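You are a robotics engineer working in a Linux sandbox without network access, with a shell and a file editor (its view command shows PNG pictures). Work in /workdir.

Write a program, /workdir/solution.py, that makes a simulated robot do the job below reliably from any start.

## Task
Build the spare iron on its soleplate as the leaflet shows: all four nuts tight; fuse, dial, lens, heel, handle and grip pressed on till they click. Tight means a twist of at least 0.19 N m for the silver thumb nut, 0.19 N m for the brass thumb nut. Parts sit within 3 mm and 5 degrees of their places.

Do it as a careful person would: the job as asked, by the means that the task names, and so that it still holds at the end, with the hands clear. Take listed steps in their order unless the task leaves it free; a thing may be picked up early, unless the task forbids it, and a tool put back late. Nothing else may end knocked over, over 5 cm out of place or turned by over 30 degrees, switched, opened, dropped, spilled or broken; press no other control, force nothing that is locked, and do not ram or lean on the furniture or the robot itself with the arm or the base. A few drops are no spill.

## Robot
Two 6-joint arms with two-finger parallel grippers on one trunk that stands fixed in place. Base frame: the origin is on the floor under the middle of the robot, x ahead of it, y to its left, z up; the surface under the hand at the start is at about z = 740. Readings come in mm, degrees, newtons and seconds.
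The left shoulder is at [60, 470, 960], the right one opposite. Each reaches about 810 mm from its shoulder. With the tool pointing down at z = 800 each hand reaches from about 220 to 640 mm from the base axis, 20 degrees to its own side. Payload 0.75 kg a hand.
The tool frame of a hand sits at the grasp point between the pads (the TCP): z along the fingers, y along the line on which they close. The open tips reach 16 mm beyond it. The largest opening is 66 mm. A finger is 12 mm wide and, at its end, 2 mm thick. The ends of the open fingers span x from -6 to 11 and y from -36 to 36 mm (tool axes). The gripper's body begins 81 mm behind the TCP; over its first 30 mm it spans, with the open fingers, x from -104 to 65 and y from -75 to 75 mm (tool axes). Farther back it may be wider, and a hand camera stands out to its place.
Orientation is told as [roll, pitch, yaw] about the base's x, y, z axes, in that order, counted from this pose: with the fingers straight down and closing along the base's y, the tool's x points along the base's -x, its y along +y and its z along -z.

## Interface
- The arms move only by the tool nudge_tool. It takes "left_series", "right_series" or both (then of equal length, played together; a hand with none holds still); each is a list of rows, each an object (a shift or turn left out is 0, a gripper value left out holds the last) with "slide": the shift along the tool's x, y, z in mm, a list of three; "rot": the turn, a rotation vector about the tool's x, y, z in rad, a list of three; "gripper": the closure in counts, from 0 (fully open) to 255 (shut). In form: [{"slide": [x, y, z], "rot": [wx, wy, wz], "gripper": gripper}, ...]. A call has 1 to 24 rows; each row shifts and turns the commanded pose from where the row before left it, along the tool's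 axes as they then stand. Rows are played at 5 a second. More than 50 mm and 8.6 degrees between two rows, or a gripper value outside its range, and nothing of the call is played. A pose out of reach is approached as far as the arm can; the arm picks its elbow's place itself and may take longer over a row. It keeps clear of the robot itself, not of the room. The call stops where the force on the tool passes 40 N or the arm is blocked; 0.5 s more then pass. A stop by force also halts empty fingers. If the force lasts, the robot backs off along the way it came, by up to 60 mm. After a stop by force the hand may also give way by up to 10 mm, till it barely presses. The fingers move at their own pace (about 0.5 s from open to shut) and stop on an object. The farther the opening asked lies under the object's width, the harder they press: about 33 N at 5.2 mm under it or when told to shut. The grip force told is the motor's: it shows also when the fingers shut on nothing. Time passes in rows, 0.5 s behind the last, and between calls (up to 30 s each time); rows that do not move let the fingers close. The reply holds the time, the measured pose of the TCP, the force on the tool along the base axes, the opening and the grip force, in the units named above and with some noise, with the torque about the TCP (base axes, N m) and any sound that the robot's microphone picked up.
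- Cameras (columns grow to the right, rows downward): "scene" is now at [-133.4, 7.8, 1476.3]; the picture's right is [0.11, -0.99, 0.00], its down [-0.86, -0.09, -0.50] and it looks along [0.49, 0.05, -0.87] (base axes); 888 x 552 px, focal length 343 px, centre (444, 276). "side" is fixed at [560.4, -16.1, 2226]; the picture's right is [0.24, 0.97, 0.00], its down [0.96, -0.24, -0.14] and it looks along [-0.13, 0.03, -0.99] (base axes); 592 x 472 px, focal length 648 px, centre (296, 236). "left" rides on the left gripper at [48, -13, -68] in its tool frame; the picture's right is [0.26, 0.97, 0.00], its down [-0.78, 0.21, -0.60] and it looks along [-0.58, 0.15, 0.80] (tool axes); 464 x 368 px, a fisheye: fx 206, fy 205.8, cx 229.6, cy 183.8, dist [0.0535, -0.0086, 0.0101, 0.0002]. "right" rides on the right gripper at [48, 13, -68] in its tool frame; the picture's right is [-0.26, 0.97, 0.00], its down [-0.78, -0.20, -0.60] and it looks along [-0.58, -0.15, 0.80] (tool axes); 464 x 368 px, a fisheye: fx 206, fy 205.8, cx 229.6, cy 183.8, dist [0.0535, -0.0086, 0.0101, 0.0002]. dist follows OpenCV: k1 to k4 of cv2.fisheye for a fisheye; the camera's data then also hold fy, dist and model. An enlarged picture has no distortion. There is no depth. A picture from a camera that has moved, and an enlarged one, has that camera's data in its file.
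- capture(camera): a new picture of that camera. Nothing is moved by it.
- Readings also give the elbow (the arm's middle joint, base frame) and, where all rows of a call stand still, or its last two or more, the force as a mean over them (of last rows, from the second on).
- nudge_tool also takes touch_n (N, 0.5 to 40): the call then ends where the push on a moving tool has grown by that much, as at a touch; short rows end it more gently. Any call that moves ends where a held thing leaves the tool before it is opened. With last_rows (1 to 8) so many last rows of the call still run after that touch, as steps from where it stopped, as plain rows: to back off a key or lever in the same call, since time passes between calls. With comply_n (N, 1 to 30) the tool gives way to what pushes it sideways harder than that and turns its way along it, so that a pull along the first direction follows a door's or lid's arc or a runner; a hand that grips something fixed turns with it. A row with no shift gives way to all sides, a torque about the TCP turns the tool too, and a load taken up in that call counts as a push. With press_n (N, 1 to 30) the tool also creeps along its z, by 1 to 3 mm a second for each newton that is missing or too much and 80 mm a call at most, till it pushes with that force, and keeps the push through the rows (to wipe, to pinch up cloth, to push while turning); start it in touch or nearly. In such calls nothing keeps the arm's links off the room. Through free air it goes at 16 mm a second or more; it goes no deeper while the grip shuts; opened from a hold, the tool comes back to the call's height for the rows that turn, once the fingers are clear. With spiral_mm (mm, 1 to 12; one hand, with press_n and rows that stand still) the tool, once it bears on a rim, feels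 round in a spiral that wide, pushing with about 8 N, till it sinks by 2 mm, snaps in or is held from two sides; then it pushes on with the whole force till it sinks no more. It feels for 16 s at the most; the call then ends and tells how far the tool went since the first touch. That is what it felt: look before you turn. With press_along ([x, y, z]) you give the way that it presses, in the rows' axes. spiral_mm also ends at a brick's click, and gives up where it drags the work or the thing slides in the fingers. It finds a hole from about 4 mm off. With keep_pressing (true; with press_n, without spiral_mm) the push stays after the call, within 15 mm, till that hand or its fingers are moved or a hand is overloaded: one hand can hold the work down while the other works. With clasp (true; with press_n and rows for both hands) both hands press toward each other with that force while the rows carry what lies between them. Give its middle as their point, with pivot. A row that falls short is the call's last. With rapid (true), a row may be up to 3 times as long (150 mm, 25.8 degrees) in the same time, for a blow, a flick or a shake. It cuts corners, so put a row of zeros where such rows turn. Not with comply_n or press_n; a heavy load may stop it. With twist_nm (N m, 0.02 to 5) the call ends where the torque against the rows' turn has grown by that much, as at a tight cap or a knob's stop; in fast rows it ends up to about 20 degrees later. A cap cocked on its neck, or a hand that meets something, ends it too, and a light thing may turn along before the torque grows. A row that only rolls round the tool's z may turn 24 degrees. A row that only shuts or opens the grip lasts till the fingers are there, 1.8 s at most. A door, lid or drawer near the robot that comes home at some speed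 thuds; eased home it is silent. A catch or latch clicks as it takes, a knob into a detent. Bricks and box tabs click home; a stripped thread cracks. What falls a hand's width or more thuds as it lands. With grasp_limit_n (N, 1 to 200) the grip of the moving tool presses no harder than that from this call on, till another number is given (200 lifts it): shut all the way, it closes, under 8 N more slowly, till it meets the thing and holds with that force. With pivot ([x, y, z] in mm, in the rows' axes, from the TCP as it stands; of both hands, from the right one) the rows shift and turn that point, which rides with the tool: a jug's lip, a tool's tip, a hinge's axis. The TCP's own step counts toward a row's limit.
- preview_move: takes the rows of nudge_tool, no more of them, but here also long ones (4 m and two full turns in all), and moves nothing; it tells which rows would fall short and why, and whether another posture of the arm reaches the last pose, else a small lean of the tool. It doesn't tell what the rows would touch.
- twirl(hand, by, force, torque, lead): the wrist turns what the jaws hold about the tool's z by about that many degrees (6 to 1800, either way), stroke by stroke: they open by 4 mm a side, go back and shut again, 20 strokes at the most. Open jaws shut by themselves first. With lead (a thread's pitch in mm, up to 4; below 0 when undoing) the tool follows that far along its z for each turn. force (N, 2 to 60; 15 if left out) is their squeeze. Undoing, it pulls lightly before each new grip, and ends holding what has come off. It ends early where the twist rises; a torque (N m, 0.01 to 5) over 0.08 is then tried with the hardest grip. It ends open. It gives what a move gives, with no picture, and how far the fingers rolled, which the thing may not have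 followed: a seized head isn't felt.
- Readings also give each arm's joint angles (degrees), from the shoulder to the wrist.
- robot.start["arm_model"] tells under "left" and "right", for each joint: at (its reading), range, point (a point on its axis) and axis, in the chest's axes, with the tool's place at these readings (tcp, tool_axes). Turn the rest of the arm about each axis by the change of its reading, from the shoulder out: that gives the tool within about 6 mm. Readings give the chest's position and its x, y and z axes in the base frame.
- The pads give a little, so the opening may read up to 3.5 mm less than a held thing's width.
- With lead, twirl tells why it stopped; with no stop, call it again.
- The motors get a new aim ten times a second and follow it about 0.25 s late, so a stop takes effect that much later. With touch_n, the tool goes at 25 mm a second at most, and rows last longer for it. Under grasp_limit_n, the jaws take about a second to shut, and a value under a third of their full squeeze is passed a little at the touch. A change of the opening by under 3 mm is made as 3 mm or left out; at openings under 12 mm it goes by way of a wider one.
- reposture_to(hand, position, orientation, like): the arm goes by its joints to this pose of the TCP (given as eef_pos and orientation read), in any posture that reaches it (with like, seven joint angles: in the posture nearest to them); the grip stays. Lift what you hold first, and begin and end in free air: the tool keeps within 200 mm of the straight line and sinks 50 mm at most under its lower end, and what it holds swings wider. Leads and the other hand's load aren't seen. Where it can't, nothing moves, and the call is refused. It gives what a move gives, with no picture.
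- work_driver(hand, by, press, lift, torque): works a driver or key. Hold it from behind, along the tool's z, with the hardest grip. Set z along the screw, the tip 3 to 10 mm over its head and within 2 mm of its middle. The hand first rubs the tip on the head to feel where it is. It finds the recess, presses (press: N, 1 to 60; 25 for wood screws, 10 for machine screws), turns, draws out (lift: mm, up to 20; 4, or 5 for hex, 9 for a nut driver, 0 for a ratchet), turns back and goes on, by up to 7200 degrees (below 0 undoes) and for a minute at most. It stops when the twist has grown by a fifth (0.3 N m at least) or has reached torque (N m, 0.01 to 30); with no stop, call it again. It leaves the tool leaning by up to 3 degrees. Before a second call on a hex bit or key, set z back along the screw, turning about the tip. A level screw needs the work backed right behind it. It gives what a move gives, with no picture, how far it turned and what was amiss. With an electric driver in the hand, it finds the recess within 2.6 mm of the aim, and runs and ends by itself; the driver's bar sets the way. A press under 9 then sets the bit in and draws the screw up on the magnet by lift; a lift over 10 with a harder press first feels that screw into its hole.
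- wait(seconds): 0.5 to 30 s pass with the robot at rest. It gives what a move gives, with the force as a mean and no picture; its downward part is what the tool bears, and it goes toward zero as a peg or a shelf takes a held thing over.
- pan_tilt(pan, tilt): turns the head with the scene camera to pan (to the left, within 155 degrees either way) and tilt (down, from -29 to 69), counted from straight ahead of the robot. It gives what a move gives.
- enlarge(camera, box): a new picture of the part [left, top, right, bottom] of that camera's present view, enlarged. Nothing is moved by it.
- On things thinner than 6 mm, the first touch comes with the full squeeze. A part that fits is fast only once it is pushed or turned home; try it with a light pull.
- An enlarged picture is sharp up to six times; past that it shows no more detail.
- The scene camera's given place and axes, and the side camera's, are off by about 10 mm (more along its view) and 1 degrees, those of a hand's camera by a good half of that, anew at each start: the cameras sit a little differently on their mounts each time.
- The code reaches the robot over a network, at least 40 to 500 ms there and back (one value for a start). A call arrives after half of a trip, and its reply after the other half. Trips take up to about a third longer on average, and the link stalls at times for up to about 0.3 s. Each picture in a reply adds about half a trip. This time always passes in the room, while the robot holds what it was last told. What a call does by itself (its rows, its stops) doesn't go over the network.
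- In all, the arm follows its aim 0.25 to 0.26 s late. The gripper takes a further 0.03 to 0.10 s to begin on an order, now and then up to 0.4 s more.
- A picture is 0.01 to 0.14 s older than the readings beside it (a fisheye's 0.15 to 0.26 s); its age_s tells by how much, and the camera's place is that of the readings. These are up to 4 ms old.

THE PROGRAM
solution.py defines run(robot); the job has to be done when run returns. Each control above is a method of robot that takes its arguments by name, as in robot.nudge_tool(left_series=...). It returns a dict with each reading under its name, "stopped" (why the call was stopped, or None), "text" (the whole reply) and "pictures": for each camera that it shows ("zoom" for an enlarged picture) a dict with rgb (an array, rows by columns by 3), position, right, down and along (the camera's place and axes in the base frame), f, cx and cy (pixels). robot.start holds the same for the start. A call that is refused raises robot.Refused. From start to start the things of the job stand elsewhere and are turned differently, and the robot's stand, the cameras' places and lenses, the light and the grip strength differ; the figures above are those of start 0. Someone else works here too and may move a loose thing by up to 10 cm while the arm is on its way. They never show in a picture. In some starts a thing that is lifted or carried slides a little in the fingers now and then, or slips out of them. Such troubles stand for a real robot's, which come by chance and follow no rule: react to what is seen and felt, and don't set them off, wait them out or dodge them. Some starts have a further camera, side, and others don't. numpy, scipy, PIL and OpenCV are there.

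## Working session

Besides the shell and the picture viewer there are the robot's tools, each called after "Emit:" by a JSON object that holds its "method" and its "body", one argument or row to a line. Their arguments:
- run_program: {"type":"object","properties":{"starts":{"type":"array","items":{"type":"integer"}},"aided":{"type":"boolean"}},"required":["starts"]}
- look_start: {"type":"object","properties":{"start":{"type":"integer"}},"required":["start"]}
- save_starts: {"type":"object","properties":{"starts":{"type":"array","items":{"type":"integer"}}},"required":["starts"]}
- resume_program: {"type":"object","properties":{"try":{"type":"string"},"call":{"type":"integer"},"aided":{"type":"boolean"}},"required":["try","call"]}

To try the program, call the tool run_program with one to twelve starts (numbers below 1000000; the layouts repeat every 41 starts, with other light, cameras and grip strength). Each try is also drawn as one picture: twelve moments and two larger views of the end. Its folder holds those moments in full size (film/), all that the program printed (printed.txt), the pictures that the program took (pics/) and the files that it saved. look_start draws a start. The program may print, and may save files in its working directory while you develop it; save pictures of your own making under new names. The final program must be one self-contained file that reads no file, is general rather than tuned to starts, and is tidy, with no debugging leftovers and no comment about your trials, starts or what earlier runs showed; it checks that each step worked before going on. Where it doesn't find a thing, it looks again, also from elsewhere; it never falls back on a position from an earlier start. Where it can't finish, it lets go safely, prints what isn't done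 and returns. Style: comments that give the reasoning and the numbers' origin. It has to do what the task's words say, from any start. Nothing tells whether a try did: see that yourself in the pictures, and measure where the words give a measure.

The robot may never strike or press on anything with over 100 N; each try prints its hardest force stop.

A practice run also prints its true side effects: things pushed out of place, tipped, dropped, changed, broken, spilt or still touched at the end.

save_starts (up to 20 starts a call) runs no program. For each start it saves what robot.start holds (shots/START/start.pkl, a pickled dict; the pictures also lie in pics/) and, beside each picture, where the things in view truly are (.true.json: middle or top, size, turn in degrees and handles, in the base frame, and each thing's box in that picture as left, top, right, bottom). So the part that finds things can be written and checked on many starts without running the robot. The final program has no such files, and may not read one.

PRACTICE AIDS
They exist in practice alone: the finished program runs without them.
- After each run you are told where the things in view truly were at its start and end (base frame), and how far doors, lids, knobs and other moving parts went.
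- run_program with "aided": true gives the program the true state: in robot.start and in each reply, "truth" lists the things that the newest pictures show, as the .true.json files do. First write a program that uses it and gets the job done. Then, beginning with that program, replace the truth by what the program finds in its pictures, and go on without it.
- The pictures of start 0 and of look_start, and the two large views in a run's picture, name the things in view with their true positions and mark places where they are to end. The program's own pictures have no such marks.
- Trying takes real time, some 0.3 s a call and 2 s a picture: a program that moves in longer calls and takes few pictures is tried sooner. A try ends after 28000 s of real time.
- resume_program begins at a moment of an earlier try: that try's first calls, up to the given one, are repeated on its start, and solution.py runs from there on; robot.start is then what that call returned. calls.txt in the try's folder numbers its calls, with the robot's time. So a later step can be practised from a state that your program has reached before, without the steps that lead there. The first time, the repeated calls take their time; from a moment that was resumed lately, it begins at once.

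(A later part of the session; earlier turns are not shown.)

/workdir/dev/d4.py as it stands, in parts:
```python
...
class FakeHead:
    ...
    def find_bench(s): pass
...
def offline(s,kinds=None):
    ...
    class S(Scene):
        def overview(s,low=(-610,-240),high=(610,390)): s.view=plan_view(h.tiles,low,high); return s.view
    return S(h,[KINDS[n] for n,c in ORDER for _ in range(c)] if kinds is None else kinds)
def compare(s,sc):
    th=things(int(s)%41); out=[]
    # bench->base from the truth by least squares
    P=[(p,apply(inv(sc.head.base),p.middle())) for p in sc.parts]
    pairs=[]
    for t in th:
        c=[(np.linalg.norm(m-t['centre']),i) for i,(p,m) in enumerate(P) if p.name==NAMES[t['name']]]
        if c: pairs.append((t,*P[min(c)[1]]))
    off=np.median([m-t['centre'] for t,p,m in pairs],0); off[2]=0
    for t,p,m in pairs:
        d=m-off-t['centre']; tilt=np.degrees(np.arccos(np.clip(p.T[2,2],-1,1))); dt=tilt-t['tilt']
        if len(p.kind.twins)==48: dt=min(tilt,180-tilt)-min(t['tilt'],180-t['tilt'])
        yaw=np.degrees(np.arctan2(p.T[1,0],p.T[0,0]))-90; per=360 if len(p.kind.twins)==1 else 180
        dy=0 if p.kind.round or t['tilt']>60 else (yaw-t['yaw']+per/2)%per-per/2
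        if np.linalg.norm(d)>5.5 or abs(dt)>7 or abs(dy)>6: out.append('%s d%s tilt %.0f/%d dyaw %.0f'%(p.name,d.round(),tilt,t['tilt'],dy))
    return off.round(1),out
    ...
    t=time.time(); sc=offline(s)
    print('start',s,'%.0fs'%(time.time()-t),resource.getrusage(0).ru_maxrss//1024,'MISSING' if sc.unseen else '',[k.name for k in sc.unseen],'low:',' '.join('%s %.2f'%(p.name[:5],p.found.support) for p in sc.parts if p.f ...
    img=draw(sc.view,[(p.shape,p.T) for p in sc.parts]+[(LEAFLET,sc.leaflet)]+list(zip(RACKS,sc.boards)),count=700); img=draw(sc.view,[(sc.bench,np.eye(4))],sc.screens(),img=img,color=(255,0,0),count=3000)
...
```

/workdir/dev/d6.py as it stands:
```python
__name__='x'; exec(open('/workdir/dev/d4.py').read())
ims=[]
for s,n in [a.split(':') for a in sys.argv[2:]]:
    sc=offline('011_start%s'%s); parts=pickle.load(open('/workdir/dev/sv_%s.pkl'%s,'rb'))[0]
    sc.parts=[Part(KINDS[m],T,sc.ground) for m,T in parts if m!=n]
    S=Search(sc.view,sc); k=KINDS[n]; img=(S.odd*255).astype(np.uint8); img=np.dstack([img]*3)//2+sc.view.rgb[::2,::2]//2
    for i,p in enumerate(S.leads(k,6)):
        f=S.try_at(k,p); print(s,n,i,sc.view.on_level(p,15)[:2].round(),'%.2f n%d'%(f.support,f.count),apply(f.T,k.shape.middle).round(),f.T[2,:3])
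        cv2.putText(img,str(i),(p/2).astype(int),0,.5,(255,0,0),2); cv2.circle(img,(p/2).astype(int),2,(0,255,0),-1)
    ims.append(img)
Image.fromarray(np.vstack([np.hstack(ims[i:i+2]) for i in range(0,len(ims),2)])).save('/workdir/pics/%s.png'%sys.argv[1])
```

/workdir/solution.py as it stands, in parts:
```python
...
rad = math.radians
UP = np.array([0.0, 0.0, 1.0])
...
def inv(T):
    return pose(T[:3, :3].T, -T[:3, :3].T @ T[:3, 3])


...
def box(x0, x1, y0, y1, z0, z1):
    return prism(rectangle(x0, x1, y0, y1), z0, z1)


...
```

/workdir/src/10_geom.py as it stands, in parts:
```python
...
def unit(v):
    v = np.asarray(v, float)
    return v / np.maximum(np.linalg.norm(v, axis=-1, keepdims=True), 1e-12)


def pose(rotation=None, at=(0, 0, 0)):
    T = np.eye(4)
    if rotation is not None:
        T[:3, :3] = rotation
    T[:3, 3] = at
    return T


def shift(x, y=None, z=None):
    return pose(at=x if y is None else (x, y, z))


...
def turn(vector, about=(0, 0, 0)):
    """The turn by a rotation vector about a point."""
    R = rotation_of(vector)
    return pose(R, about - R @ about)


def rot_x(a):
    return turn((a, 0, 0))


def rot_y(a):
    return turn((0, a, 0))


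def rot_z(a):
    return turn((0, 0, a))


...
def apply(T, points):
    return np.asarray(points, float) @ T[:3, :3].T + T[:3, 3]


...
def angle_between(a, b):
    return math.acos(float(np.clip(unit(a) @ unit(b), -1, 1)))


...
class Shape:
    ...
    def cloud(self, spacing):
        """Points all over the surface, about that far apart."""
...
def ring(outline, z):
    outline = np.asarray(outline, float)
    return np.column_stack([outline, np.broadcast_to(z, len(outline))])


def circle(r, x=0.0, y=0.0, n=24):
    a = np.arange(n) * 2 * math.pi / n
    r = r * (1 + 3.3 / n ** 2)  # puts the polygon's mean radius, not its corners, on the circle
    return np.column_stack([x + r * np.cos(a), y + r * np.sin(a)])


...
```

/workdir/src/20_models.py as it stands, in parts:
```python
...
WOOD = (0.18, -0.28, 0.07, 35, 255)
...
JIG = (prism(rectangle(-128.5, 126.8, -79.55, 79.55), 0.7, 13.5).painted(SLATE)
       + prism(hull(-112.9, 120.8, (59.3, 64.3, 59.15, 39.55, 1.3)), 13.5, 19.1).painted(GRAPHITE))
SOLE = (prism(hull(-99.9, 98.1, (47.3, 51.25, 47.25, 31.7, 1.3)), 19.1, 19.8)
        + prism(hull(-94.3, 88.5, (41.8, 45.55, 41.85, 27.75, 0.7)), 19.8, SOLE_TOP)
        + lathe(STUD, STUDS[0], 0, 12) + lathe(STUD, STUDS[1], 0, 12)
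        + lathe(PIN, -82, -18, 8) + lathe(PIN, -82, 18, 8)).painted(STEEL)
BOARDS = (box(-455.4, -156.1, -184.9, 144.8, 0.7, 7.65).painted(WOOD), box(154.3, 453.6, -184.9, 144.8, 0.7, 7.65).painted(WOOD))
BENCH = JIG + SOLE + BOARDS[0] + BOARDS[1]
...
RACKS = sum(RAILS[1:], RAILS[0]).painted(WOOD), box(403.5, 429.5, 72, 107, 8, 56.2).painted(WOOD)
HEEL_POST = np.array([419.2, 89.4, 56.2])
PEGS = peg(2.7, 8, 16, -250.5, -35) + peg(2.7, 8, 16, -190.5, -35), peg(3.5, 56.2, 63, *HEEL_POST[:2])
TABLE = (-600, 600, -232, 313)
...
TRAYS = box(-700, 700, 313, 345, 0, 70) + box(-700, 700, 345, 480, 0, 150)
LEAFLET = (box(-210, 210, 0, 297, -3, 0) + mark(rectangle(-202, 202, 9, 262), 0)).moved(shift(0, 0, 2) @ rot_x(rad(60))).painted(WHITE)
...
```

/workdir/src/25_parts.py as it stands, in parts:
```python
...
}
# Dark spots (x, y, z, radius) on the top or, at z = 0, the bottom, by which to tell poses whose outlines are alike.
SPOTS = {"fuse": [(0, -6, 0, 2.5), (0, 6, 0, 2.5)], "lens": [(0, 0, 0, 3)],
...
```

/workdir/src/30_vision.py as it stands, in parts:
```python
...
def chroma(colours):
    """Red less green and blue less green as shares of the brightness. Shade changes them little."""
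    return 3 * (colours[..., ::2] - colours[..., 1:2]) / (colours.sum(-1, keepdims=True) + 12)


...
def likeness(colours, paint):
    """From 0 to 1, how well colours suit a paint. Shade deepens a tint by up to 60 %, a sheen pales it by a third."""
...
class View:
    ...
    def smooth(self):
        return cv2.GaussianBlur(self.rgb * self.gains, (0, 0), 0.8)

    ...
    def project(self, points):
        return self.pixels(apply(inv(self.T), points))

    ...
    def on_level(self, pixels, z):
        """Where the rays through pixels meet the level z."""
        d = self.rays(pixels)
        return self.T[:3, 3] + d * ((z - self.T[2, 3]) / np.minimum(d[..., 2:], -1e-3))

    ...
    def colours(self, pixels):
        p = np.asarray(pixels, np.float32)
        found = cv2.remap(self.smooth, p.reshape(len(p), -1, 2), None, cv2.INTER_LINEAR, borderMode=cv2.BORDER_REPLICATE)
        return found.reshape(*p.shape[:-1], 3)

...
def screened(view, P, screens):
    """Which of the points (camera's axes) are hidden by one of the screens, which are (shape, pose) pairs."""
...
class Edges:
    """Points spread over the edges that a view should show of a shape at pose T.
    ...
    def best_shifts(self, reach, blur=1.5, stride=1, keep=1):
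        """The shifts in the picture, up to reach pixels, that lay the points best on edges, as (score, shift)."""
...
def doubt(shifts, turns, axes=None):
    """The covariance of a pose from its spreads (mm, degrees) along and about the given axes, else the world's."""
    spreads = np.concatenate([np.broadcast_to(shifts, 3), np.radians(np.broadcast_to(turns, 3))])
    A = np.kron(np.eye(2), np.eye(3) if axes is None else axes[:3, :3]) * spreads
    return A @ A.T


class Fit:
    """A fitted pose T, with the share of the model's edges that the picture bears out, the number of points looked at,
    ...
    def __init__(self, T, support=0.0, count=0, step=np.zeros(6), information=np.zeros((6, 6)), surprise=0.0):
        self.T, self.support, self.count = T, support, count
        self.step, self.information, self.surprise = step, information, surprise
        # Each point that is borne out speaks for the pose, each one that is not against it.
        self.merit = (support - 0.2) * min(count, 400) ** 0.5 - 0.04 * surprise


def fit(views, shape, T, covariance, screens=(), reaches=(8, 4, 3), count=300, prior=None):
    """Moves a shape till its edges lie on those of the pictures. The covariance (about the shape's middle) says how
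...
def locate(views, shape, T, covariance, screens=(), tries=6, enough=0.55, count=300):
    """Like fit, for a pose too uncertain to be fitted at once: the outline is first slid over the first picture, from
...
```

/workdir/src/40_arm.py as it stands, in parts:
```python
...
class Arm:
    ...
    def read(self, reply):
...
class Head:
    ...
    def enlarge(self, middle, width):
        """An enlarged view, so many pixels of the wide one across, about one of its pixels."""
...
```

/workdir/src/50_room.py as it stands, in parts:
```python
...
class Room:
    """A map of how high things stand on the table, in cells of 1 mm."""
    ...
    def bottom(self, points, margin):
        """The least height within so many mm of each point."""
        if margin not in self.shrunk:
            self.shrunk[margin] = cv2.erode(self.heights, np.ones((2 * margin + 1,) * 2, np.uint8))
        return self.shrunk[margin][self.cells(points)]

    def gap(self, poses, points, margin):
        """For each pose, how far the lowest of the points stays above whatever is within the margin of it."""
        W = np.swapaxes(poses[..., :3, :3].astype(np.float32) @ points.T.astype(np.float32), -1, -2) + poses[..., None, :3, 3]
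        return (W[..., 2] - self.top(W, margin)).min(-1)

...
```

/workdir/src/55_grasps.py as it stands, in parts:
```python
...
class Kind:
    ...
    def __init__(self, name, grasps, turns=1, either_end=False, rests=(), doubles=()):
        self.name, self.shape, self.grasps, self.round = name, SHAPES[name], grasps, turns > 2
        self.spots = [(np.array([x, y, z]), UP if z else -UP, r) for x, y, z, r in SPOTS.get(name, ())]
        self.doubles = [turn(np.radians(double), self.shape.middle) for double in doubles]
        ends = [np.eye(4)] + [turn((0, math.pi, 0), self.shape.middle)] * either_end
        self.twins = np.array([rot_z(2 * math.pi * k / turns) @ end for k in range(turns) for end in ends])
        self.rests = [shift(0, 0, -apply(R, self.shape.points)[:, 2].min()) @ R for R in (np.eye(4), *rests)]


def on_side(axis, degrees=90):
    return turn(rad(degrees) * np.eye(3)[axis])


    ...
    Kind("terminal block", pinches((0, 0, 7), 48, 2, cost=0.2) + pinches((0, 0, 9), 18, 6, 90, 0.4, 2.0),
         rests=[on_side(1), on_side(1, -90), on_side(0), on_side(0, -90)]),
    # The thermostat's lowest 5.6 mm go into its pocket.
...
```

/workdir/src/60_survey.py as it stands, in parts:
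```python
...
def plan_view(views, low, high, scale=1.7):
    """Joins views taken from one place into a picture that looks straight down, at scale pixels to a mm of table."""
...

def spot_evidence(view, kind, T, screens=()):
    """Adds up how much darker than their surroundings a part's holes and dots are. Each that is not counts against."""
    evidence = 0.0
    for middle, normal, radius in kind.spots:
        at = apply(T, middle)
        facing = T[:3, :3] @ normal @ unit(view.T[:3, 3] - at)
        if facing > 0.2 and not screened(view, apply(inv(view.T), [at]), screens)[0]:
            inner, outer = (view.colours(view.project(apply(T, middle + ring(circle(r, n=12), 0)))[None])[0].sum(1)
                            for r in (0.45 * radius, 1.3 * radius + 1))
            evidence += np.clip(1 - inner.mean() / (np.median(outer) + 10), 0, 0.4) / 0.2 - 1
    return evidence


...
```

View /workdir/pics/r2.png

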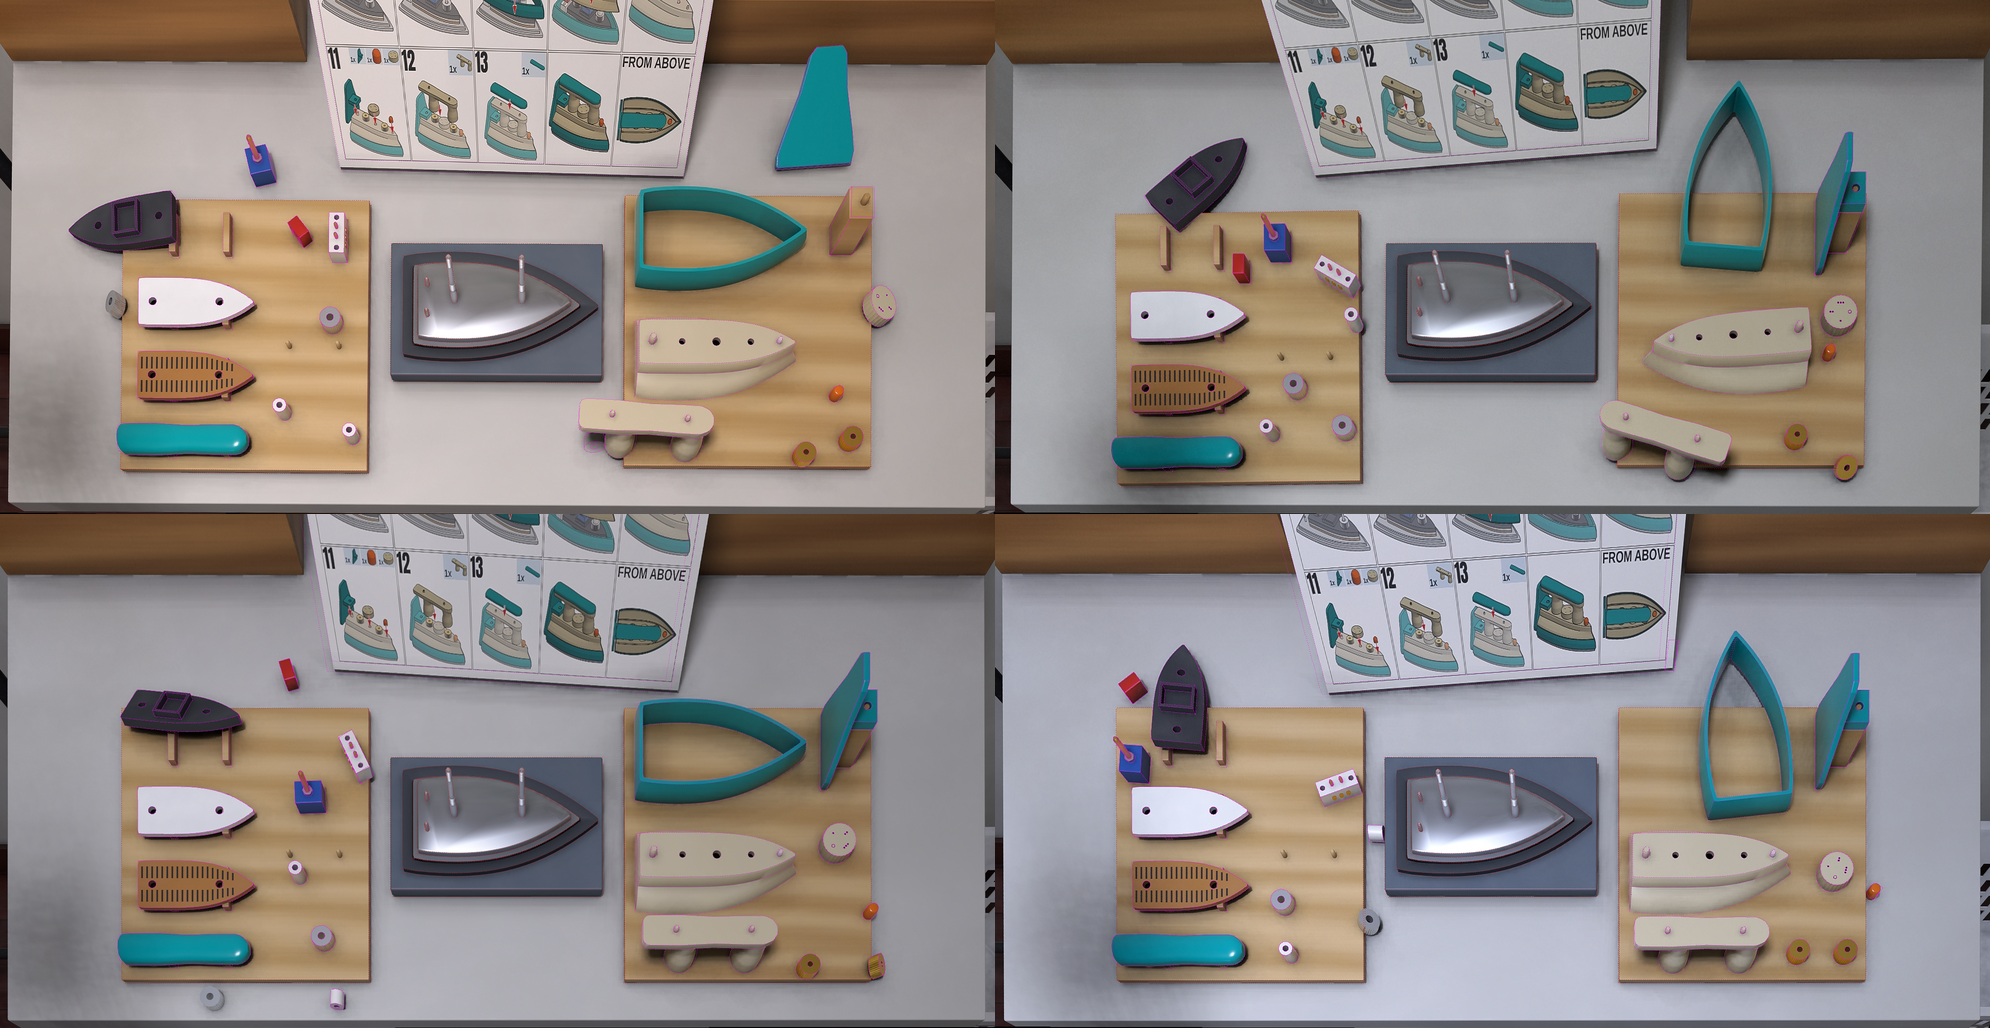

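```bash
cd /workdir && export OMP_NUM_THREADS=1 OPENBLAS_NUM_THREADS=1 && sed -i "s/offline('011_start%s'%s)/offline(s,[])/" dev/d6.py && python3 dev/d6.py r3 "3:skirt" "4:skirt" "3:silver nut" "5:silver nut" "6:silver nut" "11:handle"
```

```text
3 skirt 0 [295.  96.] 0.82 n282 [267.  80.  20.] [0. 0. 1.]
3 skirt 1 [257. 107.] 0.82 n282 [267.  80.  20.] [0. 0. 1.]
3 skirt 2 [267.  67.] 0.82 n282 [267.  80.  20.] [0. 0. 1.]
3 skirt 3 [333.  86.] 0.81 n282 [266.  79.  22.] [-0.  0.  1.]
3 skirt 4 [229.  78.] 0.82 n282 [267.  80.  20.] [0. 0. 1.]
3 skirt 5 [284. 136.] 0.82 n282 [267.  80.  20.] [0. 0. 1.]
4 skirt 0 [278.  68.] 0.37 n289 [287. 129.  23.] [0.03 0.01 1.  ]
4 skirt 1 [301. 219.] 0.74 n284 [286. 151.  22.] [0. 0. 1.]
4 skirt 2 [316.  69.] 0.37 n289 [287. 130.  22.] [0.03 0.01 1.  ]
4 skirt 3 [243.  84.] 0.74 n284 [286. 151.  22.] [0. 0. 1.]
4 skirt 4 [294. 102.] 0.74 n284 [286. 151.  22.] [0. 0. 1.]
4 skirt 5 [312. 182.] 0.74 n284 [286. 151.  22.] [0. 0. 1.]
3 silver nut 0 [-199.  -11.] 0.67 n137 [-200.  -15.   13.] [ 0.   -0.02  1.  ]
3 silver nut 1 [-464.   10.] 0.38 n143 [-458.    2.   12.] [-1.   -0.01  0.07]
3 silver nut 2 [-461.  -12.] 0.39 n144 [-453.   -3.   18.] [-1.   -0.    0.07]
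3 silver nut 3 [-579. -231.] 0.35 n118 [-573. -238.   12.] [-1.   -0.01 -0.01]
3 silver nut 4 [ 115. -160.] 0.42 n85 [ 108. -156.   12.] [-1.    0.    0.06]
3 silver nut 5 [ 582. -230.] 0.25 n74 [ 575. -237.   12.] [-1.    0.   -0.03]
5 silver nut 0 [-210. -135.] 0.69 n138 [-210. -139.   13.] [-0.   -0.02  1.  ]
5 silver nut 1 [-343. -210.] 0.75 n137 [-347. -207.    5.] [ 0.   -0.02  1.  ]
5 silver nut 2 [237. 281.] 0.68 n143 [232. 272.  12.] [-1.   -0.    0.06]
5 silver nut 3 [218. 159.] 0.51 n136 [217. 172.  12.] [-1.   -0.    0.04]
5 silver nut 4 [232. 259.] 0.68 n143 [232. 272.  12.] [-1.   -0.    0.06]
5 silver nut 5 [229. 237.] 0.67 n142 [228. 249.  12.] [-1.   -0.    0.06]
6 silver nut 0 [-251.  -92.] 0.70 n140 [-251.  -95.   13.] [ 0.01 -0.01  1.  ]
6 silver nut 1 [-150. -115.] 0.47 n136 [-145. -119.   13.] [-0.04 -0.03  1.  ]
6 silver nut 2 [-142. -136.] 0.48 n137 [-147. -114.    6.] [-0.03 -0.03  1.  ]
6 silver nut 3 [218. 186.] 0.58 n137 [217. 202.  12.] [-1.   -0.    0.04]
6 silver nut 4 [224. 282.] 0.69 n142 [231. 271.  12.] [-1.    0.    0.09]
6 silver nut 5 [221. 256.] 0.72 n140 [229. 249.  12.] [-1.    0.    0.09]
11 handle 0 [ 220. -182.] 0.66 n217 [ 225. -192.   35.] [-0.08 -0.01  1.  ]
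11 handle 1 [ 254. -163.] 0.66 n217 [ 225. -192.   35.] [-0.08 -0.01  1.  ]
11 handle 2 [ 189. -204.] 0.68 n214 [ 225. -192.   35.] [-0.09 -0.01  1.  ]
11 handle 3 [ 287. -145.] 0.58 n210 [ 226. -192.   36.] [-0.02 -0.02  1.  ]
11 handle 4 [ 183. -242.] 0.38 n203 [ 200. -204.   38.] [-0.07  0.02  1.  ]
11 handle 5 [ 185. -166.] 0.68 n214 [ 225. -192.   35.] [-0.09 -0.01  1.  ]
```

View /workdir/pics/r3.png

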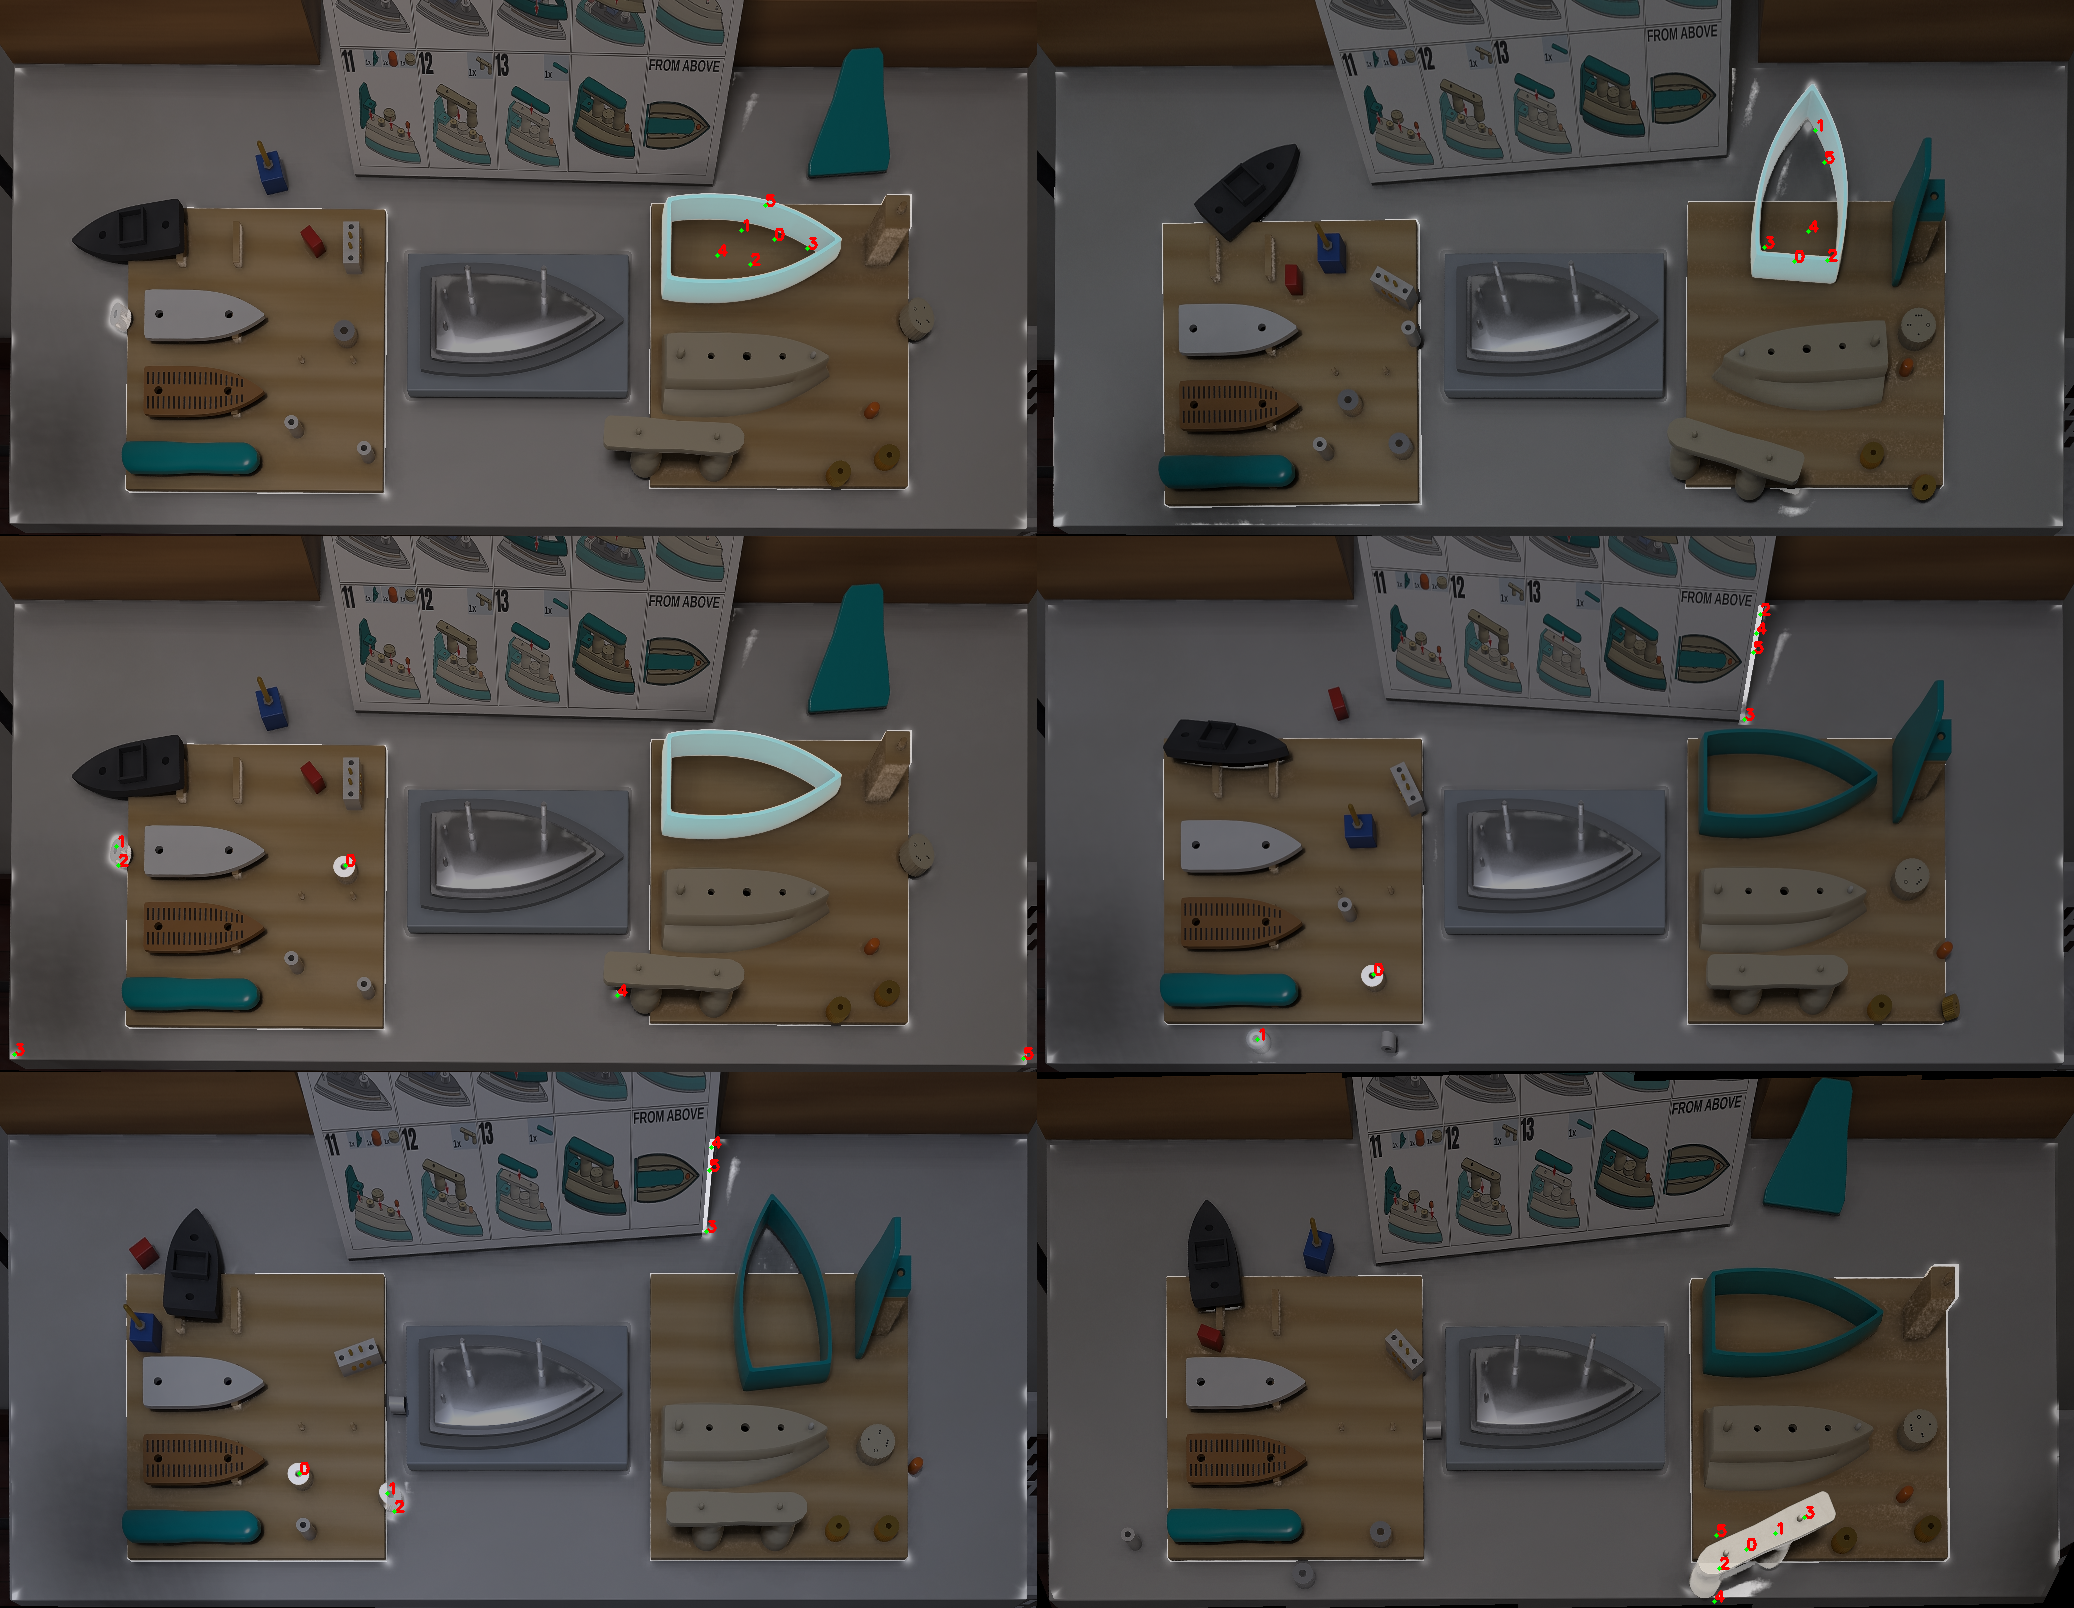

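```bash
cd /workdir && export OMP_NUM_THREADS=1 OPENBLAS_NUM_THREADS=1 && python3 - <<'EOF'
p='src/25_parts.py'; s=open(p).read()
s=s[:s.index('# Dark spots')]+'''# Holes, dots and screws (a pose whose z faces out, and a radius) by which to tell poses whose outlines are alike.
SPOTS = {"fuse": [(shift(0, y, 0) @ rot_x(math.pi), 2.5) for y in (-6, 6)],
         "lens": [(rot_x(math.pi), 3)],
         "terminal block": [(shift(9.4, y, 7) @ rot_y(rad(90)), 2.8) for y in (-9, 0, 9)],
         "dial": [(shift(x, y, 12), 1.1) for x, y in ((0, -10.8), (-9.4, 0), (-12.2, 0), (-2.9, 10.8), (0, 10.8), (2.9, 10.8))]}
'''
open(p,'w').write(s)
p='src/55_grasps.py'; s=open(p).read()
s=s.replace('''        self.spots = [(np.array([x, y, z]), UP if z else -UP, r) for x, y, z, r in SPOTS.get(name, ())]
''','''        self.spots = SPOTS.get(name, ())
''')
s=s.replace('''         rests=[on_side(1), on_side(1, -90), on_side(0), on_side(0, -90)]),''','''         rests=[on_side(1), on_side(1, -90), on_side(0), on_side(0, -90)], doubles=[(0, 0, 0), (0, 0, 180)]),''')
open(p,'w').write(s)
p='src/60_survey.py'; s=open(p).read()
head=s[:s.index('def spot_evidence')]
body='''def spot_evidence(views, kind, T, screens):
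    """Adds up how much darker than their surroundings a part's spots are. Each that is not counts against."""
    evidence = 0.0
    for view, (spot, radius) in itertools.product(views, kind.spots):
        S = T @ spot
        if S[:3, 2] @ unit(view.T[:3, 3] - S[:3, 3]) > 0.2 and not screened(view, apply(inv(view.T), [S[:3, 3]]), screens)[0]:
            inner, outer = (view.colours(view.project(apply(S, ring(circle(r, n=12), 0)))[None])[0]
                            for r in (0.45 * radius, 1.3 * radius + 1))
            outer = np.median(outer, 0)
            evidence += np.clip(((outer - inner.mean(0)) / (outer + 15)).max(), 0, 0.4) / 0.2 - 1
    return evidence


def tell_apart(views, kind, found, screens, loyalty=0.0):
    """Chooses by the part's spots between a fitted pose and its doubles. Where no spot shows, loyalty speaks for the
    pose as it was, and after that most parts stand upright."""
    fits = []
    for double in sorted(kind.doubles, key=lambda D: -spot_evidence(views, kind, found.T @ D, screens))[:4]:
        other = fit(views, kind.shape, found.T @ double, doubt(1.5, 3), screens, (4, 3))
        other.evidence = spot_evidence(views, kind, other.T, screens)
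        other.merit += other.evidence + 0.8 * (other.T[2, 2] > 0.7) + loyalty * np.allclose(double, np.eye(4))
        fits.append(other)
    return max(fits, key=lambda candidate: candidate.merit, default=found)


class Part:
    def __init__(self, kind, T, ground):
        self.kind, self.name, self.shape = kind, kind.name, kind.shape
        self.studied = False  # whether it is known on which side its spots are
        self.lay(T, ground)

    def lay(self, T, ground, stray=2.5):
        """Notes where the part lies. On flat ground its height and tilt are known far better than on an edge."""
        self.T = T
        self.doubt = doubt((stray, stray, 0.7), (2, 2, 6)) if ground.is_flat(self.points(), 5) else doubt((stray, stray, 2.5), 7)

    def points(self):
        return apply(self.T, self.shape.points)

    def middle(self):
        return apply(self.T, self.shape.middle)


class Trial:
    """Fits parts to a view without knowing how they lie."""
    SURE, LIKELY = 0.55, 0.36  # shares of a part's edges; chance fits reach about 0.3

    def __init__(self, view, scene, screens):
        self.view, self.scene, self.screens = view, scene, list(screens)

    def seated(self, shape, T):
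        """Slides a pose along the line of sight to the lowest place at which the part does not sink into the ground."""
        points, ground = apply(T, shape.cloud(shape.radius // 12 + 2)), self.scene.ground
        ray = apply(T, shape.middle) - self.view.T[:3, 3]
        rise = -points[:, 2].min()
        for _ in range(24):
            moved = points + ray * rise / ray[2]
            sunk = (ground.bottom(moved, 2) - moved[:, 2]).max()
            if sunk < 0.3:
                break
            rise += min(sunk, 4)
        return shift(ray * rise / ray[2]) @ T

    def poses_at(self, kind, at, tilt):
        """Poses worth trying at a point: each way to lie at each heading, or upright and tilted to eight sides."""
        shape = kind.shape
        leans = [turn(rad(angle) * np.array([math.cos(a), math.sin(a), 0])) for a in np.arange(8) * math.pi / 4
                 for angle in ((14,) if shape.radius > 25 else (20, 38))] if tilt else [np.eye(4)]
        for rest in kind.rests[:1] if tilt else kind.rests:
            spun = (kind.round or len(kind.doubles) > 4) and abs(rest[2, 2]) > 0.99
            stride = (10 if shape.radius > 40 else 15) * (2 if tilt else 1)
            for heading, lean in itertools.product([0] if spun else range(0, 360, stride), leans):
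                yield self.seated(shape, shift(at) @ lean @ rot_z(rad(heading)) @ pose(rest[:3, :3]) @ shift(-shape.middle))
        post = self.scene.boards[1] @ shift(HEEL_POST)
        if kind.name == "heel" and angle_between(post[:3, 3] - self.view.T[:3, 3], at - self.view.T[:3, 3]) < 60 / self.distance(at):
            yield from (post @ rot_z(rad(heading)) for heading in range(0, 360, 10))

    def distance(self, at):
        return np.linalg.norm(at - self.view.T[:3, 3])

    def best_of(self, shape, poses):
        """Slides each pose's outline over the view, and fits the eight that lie best."""
        view, tried = self.view, []
        for T in poses:
            edges, middle = Edges(view, shape, T, self.screens[:1], 140), apply(T, shape.middle)
            per_mm = view.f[0] / (middle - view.T[:3, 3]).dot(view.T[:3, 2])
            large = shape.radius * per_mm > 60
            if len(edges) > 15:
                for score, slid in edges.best_shifts((0.6 * shape.radius + 6) * per_mm, *((3.0, 2) if large else (1.5, 1)), keep=2):
                    tried.append((score, large, shift(view.on_level(view.project(middle) + slid, middle[2]) - middle) @ T))
        fits = [fit([view], shape, T, doubt((4, 4, 1), 8), self.screens, (9, 5, 3) if large else (4, 3))
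                for _, large, T in sorted(tried, key=lambda entry: -entry[0])[:8]]
        for found in fits:
            found.merit += 0.4 * (found.T[2, 2] > 0.7)  # most parts stand upright
        return max(fits, key=lambda candidate: candidate.merit, default=Fit(np.eye(4)))

    def try_at(self, kind, at, thorough=False):
        """The best fit of a kind of part near a point. A small part on uneven ground is also tried tilted."""
        view, shape = self.view, kind.shape
        best = self.best_of(shape, self.poses_at(kind, at, False))
        uneven = not self.scene.ground.is_flat(apply(best.T, shape.points), 3)
        if uneven and (thorough or best.support > self.LIKELY and shape.radius < 25):
            best = max(best, self.best_of(shape, self.poses_at(kind, at, True)), key=lambda candidate: candidate.merit)
        if best.support > self.LIKELY and shape.radius > 40:  # it may have locked onto the wrong edge of a thin wall
            found = locate([view], shape, self.seated(shape, best.T), doubt((2, 2, 1), 2), self.screens, 3, 0.8)
            best = max(best, found, key=lambda candidate: candidate.support)
        return tell_apart([view], kind, best, self.screens) if best.support > self.LIKELY else best


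class Search(Trial):
    """Looks for parts in a plan view: their outlines are tried where their paint stands out from the ground."""
    SHRINK = 2

    def __init__(self, view, scene, blinds=()):
        super().__init__(view, scene, [*blinds, *scene.screens()])
        self.per_mm = view.f[0] / view.T[2, 3] / self.SHRINK
        self.colours = np.ascontiguousarray(view.smooth[::self.SHRINK, ::self.SHRINK])
        top, jig, wood, self.taken = np.zeros((4, *self.colours.shape[:2]), np.float32)
        self.cover(top, box(*TABLE, -1, 0), np.eye(4), 1, 0)
        top = cv2.erode(top * view.seen[::self.SHRINK, ::self.SHRINK], np.ones((7, 7)))
        self.cover(jig, JIG + SOLE, np.eye(4), 1)
        for shape, T in zip(BOARDS + RACKS, scene.boards * 2):
            self.cover(wood, shape, T, 1, 0)
        for shape, T in [(LEAFLET, scene.leaflet), *((part.shape, part.T) for part in scene.parts), *blinds]:
            self.cover(self.taken, shape, T, 1, 8 if shape is LEAFLET else 2)
        # The edges of the furniture and of known parts must not speak for another part.
        view.novel = cv2.erode(view.seen.astype(np.float32), np.ones((9, 9)))
        view.novel *= cv2.resize(1 - 0.8 * cv2.erode(self.taken, np.ones((5, 5))), view.size.tolist())
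        for shape, T in (*zip(BOARDS + RACKS + PEGS, scene.boards * 3), (JIG + SOLE, np.eye(4)), (box(*TABLE, -25, 0), np.eye(4))):
            for p in Edges(view, shape, T, count=3000).p:
                cv2.circle(view.novel, np.rint(p).astype(int), 3, 0.3, -1)
        # On a board, whatever is not wood stands out. On the bare table it takes a tint, a lighter grey, or sharp
        # edges that run in several directions, unlike those of a shadow.
        grey, tint = self.colours.mean(2), np.linalg.norm(chroma(self.colours), axis=2)
        bare = top * (1 - jig) * (1 - wood) * (1 - self.taken) * (tint < 0.06) + 1e-4
        size = (int(45 * self.per_mm),) * 2
        lighter = grey * cv2.blur(bare, size) / cv2.blur((grey + 1) * bare, size) - 1
        self.odd = np.maximum.reduce([tint / 0.05 - 1, lighter / 0.08 - 1, self.corners(grey)]).clip(0, 1)
        self.odd = np.where(wood > 0, 1 - self.like(WOOD, 0.5), self.odd) * top * (1 - 0.6 * jig) * (1 - self.taken)

    def corners(self, grey):
        """From 0 to 0.7, how strongly edges that stand out from the picture's grain run in several directions."""
        detail = np.log(grey + 20) - np.log(cv2.GaussianBlur(grey, (0, 0), 1.5) + 20)
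        gx, gy = (cv2.Sobel(detail, cv2.CV_32F, dx, 1 - dx, scale=0.125) for dx in (1, 0))
        power = gx * gx + gy * gy + 1e-12
        grain = cv2.medianBlur((np.sqrt(power) * 5000).clip(0, 255).astype(np.uint8), 51) / np.float32(5000)
        strength = (np.sqrt(power) / (0.003 + 2.5 * grain) - 1).clip(0, 1)
        strength *= (self.view.novel[::self.SHRINK, ::self.SHRINK] == 1) * (1 - self.taken)
        whole, c, s = (cv2.GaussianBlur(strength * a, (0, 0), 5 * self.per_mm)
                       for a in (1, (gx * gx - gy * gy) / power, 2 * gx * gy / power))
        return np.minimum(4 * (whole - np.hypot(c, s)), 0.7)

    def like(self, paint, strict):
        return likeness(self.colours, (np.array(paint) * (1, 1, strict, 1, 1)).astype(np.float32))

    def cover(self, image, shape, T, value, grow=2):
        """Fills a shape's silhouette, and so many pixels round it, in one of the shrunk images."""
        corners = np.rint(self.view.project(apply(T, shape.triangles)) / self.SHRINK).clip(-3e4, 3e4).astype(np.int32)
        for triangle in corners:
            cv2.fillConvexPoly(image, triangle, value)
        cv2.polylines(image, list(corners), True, value, 2 * grow + 1)

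    def leads(self, kind, count):
        """Points at which a part of this kind may lie, the likeliest first."""
        paint = kind.shape.paints[0]
        like = self.like(paint, 0.4 if paint[2] < 0.2 else 0.7) * self.odd
        radius = kind.shape.radius * self.per_mm
        score = cv2.GaussianBlur(like, (0, 0), 0.4 * radius) - 0.5 * cv2.blur(like, (int(4 * radius),) * 2)
        for _ in range(count):
            y, x = np.unravel_index(score.argmax(), score.shape)
            if score[y, x] < 0.03:
                return
            yield self.view.on_level(np.array([x, y], float) * self.SHRINK, 15)
            cv2.circle(score, (int(x), int(y)), int(min(radius + 9 * self.per_mm, 40 * self.per_mm)), -1, -1)

    def filling(self, kind, T):
        """How much of a part's silhouette stands out from the ground, and is not taken by another part."""
        x, y = np.rint(self.view.project(apply(T, kind.shape.cloud(4.0))) / self.SHRINK).astype(int).T
        return self.odd[y.clip(0, len(self.odd) - 1), x.clip(0, self.odd.shape[1] - 1)].mean()

    def accept(self, kind, found):
        part = Part(kind, self.seated(kind.shape, found.T), self.scene.ground)
        part.found = found; part.fill = self.filling(kind, found.T)  # DEV
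        self.scene.parts.append(part)
        self.screens.append((part.shape, part.T))
        self.cover(self.odd, part.shape, part.T, 0)

    def find(self, kinds):
        """Looks for a part of each of the kinds, and returns the kinds of those that it did not find.

        Plain cases are settled first, in the order given. That leaves fewer leads for the rest, which are then tried
        tilted too, and of those the best fits win.
        """
        left, fits = list(kinds), []
        for thorough in (False, True):
            for kind in dict.fromkeys(left):
                for at in self.leads(kind, 4 + left.count(kind)):
                    found = self.try_at(kind, at, thorough)
                    if found.support > self.SURE and self.filling(kind, found.T) > 0.3:
                        self.accept(kind, found)
                        left.remove(kind)
                        if kind not in left:
                            break
                    elif found.support > self.LIKELY:
                        fits.append((kind, found))
        for kind, found in sorted(fits, key=lambda pair: -pair[1].support * min(self.filling(pair[0], pair[1].T), 0.5)):
            if kind in left and self.filling(kind, found.T) > 0.15:
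                self.accept(kind, found)
                left.remove(kind)
        return left


class Scene:
    """What stands where on the table."""
    WHOLE = np.array([-610, -240]), np.array([610, 390])

    def __init__(self, head, kinds):
        self.head, self.parts = head, []
        head.find_bench()
        view = self.overview(*self.WHOLE)
        # The boards are loose, and may have been pushed askew. The camera's pose is fitted to all, then each to it.
        self.boards, self.bench = [np.eye(4), np.eye(4)], BENCH
        for _ in range(2):
            found = fit([view], self.bench, np.eye(4), doubt(4, 0.4), count=1500)
            view.T, head.wide.T = inv(found.T) @ view.T, inv(found.T) @ head.wide.T
            self.boards = [locate([view], shape, T, doubt((4, 4, 0.01), (0.001, 0.001, 1.5)), tries=4, enough=0.6).T
                           for shape, T in zip(BOARDS, self.boards)]
            self.bench = sum((shape.moved(T) for shape, T in zip(BOARDS, self.boards)), JIG + SOLE)
        leaflets = [shift(0, 182, 0) @ rot_z(rad(heading)) for heading in range(-9, 10, 3)]
        for stray in ((30, 12, 0.1), (2, 2, 0.1)):  # its printed frame, 8 mm inside its edge, can be taken for that edge
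            self.leaflet = max((locate([head.wide, view], LEAFLET, T, doubt(stray, (0.1, 0.1, 2)), tries=1, enough=0.6)
                                for T in leaflets), key=lambda candidate: candidate.support).T
            leaflets = [self.leaflet @ shift(x, y, 0) for x in (-8, 0, 8) for y in (-5, 0, 5)]
        self.ground = Room([(JIG + SOLE, np.eye(4)), *zip(BOARDS + RACKS, self.boards * 2)])
        self.fixed = Room([(TRAYS, np.eye(4)), (LEAFLET, self.leaflet), *zip(PEGS, self.boards)], self.ground)
        self.unseen = Search(view, self).find(kinds)

    def overview(self, low, high):
        """A plan view of a part of the table, from enlarged tiles of the head camera's picture."""
        wide, width = self.head.wide, 160  # 5.5 times enlarged
        grid = np.dstack(np.meshgrid(*np.linspace(low, high, 40).T, [0])).reshape(-1, 3)
        p = np.clip(wide.project(grid), 0, wide.size)
        tile = wide.size * width / wide.size[0]
        tiles = []
        for y in spread_over(p[:, 1], tile[1]):
            row = p[abs(p[:, 1] - y) < tile[1] / 2 + 3]
            tiles += [self.head.enlarge(np.array([x, y]), width) for x in spread_over(row[:, 0], tile[0])]
        return plan_view(tiles, low, high)

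    def room(self, without=None):
        return Room([(part.shape, part.T) for part in self.parts if part is not without], self.fixed)

    def screens(self, without=None):
        return [(part.shape, part.T) for part in self.parts if part is not without] + list(zip(RACKS, self.boards))


def spread_over(values, width, overlap=6):
    """The middles of as few overlapping stretches of that width as cover the values."""
    low, high = values.min(), values.max()
    count = math.ceil((high - low - overlap) / (width - overlap))
    return np.linspace(low + width / 2, high - width / 2, count) if count > 1 else [(low + high) / 2]
'''
open(p,'w').write(head+body)
p='src/50_room.py'; s=open(p).read()
s=s.replace('''    def gap(self, poses''','''    def is_flat(self, points, margin):
        return self.top(points, margin).max() - self.bottom(points, margin).min() < 0.5

    def gap(self, poses''')
open(p,'w').write(s)
p='src/30_vision.py'; s=open(p).read()
s=s.replace('''        self.step, self.information, self.surprise = step, information, surprise
''','''        self.step, self.information, self.surprise = step, information, surprise
        self.evidence = 0.0  # from the part's spots, if they were looked for
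''')
open(p,'w').write(s)
p='dev/d4.py'; s=open(p).read()
s=s.replace('''    off=np.median([m-t['centre'] for t,p,m in pairs],0); off[2]=0
    for t,p,m in pairs:
        d=m-off-t['centre'];''','''    A=np.array([m for t,p,m in pairs]); B=np.array([t['centre'] for t,p,m in pairs]); w=np.ones(len(A),bool)
    for lim in (40,15,6,4):
        a=(A[:,0]+1j*A[:,1]); b=(B[:,0]+1j*B[:,1]); r=((b[w]-b[w].mean())*np.conj(a[w]-a[w].mean())).sum(); r/=abs(r); c=(a-a[w].mean())*r+b[w].mean(); w=abs(c-b)<max(lim,np.median(abs(c-b))*1.5)
    off=np.degrees(np.angle(r))
    for (t,p,m),cc in zip(pairs,c):
        d=np.array([cc.real,cc.imag,m[2]])-t['centre'];''').replace("np.linalg.norm(d)>5.5","np.linalg.norm(d)>4.5")
s=s.replace("' '.join('%s %.2f'%(p.name[:5],p.found.support) for p in sc.parts if p.found.support<.57)","' '.join('%s %.2f/%.2f'%(p.name[:5],p.found.support,p.fill) for p in sc.parts if p.found.support<.57 or p.fill<.5)")
s=s.replace("def overview(s,low=(-610,-240),high=(610,390))","def overview(s,low,high)")
open(p,'w').write(s)
EOF
(python3 dev/d4.py 1 2 3 4 5 6 12 13 14 15 0 > /tmp/a.txt 2>&1 &  python3 dev/d4.py 33 37 9 39 30 7 8 10 11 20 24 > /tmp/b.txt 2>&1; wait); cat /tmp/a.txt /tmp/b.txt
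```

```text
start 1 15s 347  [] low: dial 0.81/0.48 -0.6 []
start 2 12s 412  [] low: dial 0.82/0.47 termi 0.57/0.61 0.1 ['lens d[ 6. -4. -7.] tilt 1/0 dyaw 0']
start 3 16s 455  [] low:  -0.5 []
start 4 19s 489  [] low: dial 0.83/0.47 -0.0 ['terminal block d[-0. -1. -0.] tilt 0/0 dyaw 180']
start 5 17s 506  [] low: silve 0.75/0.42 -0.2 ['terminal block d[-1. -0.  1.] tilt 7/0 dyaw 180', 'fuse d[-0. -0.  0.] tilt 88/0 dyaw -3', 'lens d[ 4. -4. -7.] tilt 2/0 dyaw 0']
start 6 12s 540  [] low:  -0.0 ['spacer d[-2.  1.  3.] tilt 78/90 dyaw 0', 'terminal block d[ 0. -0. -0.] tilt 0/0 dyaw -180']
start 12 12s 557  [] low: dial 0.81/0.48 0.9 ['terminal block d[-0.  0. -0.] tilt 1/0 dyaw -180']
start 13 13s 574  [] low:  -1.2 ['terminal block d[-0. -0. -0.] tilt 1/0 dyaw -180']
start 14 13s 608  [] low:  -0.7 ['terminal block d[ 0.  0. -0.] tilt 1/0 dyaw -180']
start 15 13s 642  [] low: silve 0.72/0.44 0.8 ['terminal block d[ 0. -0. -0.] tilt 0/0 dyaw -180']
start 0 15s 642  [] low: dial 0.82/0.47 -0.2 []
start 33 13s 374  [] low: dial 0.82/0.48 silve 0.75/0.42 -0.2 ['terminal block d[ 0.  0. -0.] tilt 1/0 dyaw -180', 'fuse d[-1. -1.  0.] tilt 1/90 dyaw 0']
start 37 13s 427  [] low:  -0.4 ['lens d[1. 0. 0.] tilt 87/130 dyaw 0']
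start 9 13s 453  [] low: silve 0.63/0.30 0.2 []
start 39 14s 486  [] low: dial 0.82/0.46 -0.3 []
start 30 16s 520  [] low:  -0.0 ['spacer d[-2.  1.  2.] tilt 81/90 dyaw 0', 'fuse d[ 0.  0. -1.] tilt 15/18 dyaw -7']
start 7 22s 554  [] low:  -0.4 []
start 8 14s 571  [] low: brass 0.77/0.39 dial 0.82/0.47 silve 0.71/0.44 0.2 ['terminal block d[-1.  1.  1.] tilt 7/0 dyaw -179']
start 10 13s 571  [] low: dial 0.76/0.50 0.6 []
start 11 15s 609  [] low: dial 0.81/0.46 silve 0.77/0.46 0.9 []
start 20 13s 643  [] low: dial 0.81/0.45 silve 0.68/0.36 0.4 ['terminal block d[ 0.  0. -0.] tilt 0/0 dyaw -180']
start 24 13s 677  [] low:  -0.5 ['terminal block d[-1. -0.  1.] tilt 3/0 dyaw 177', 'silver nut d[-2.  1. -0.] tilt 24/39 dyaw 0']
```

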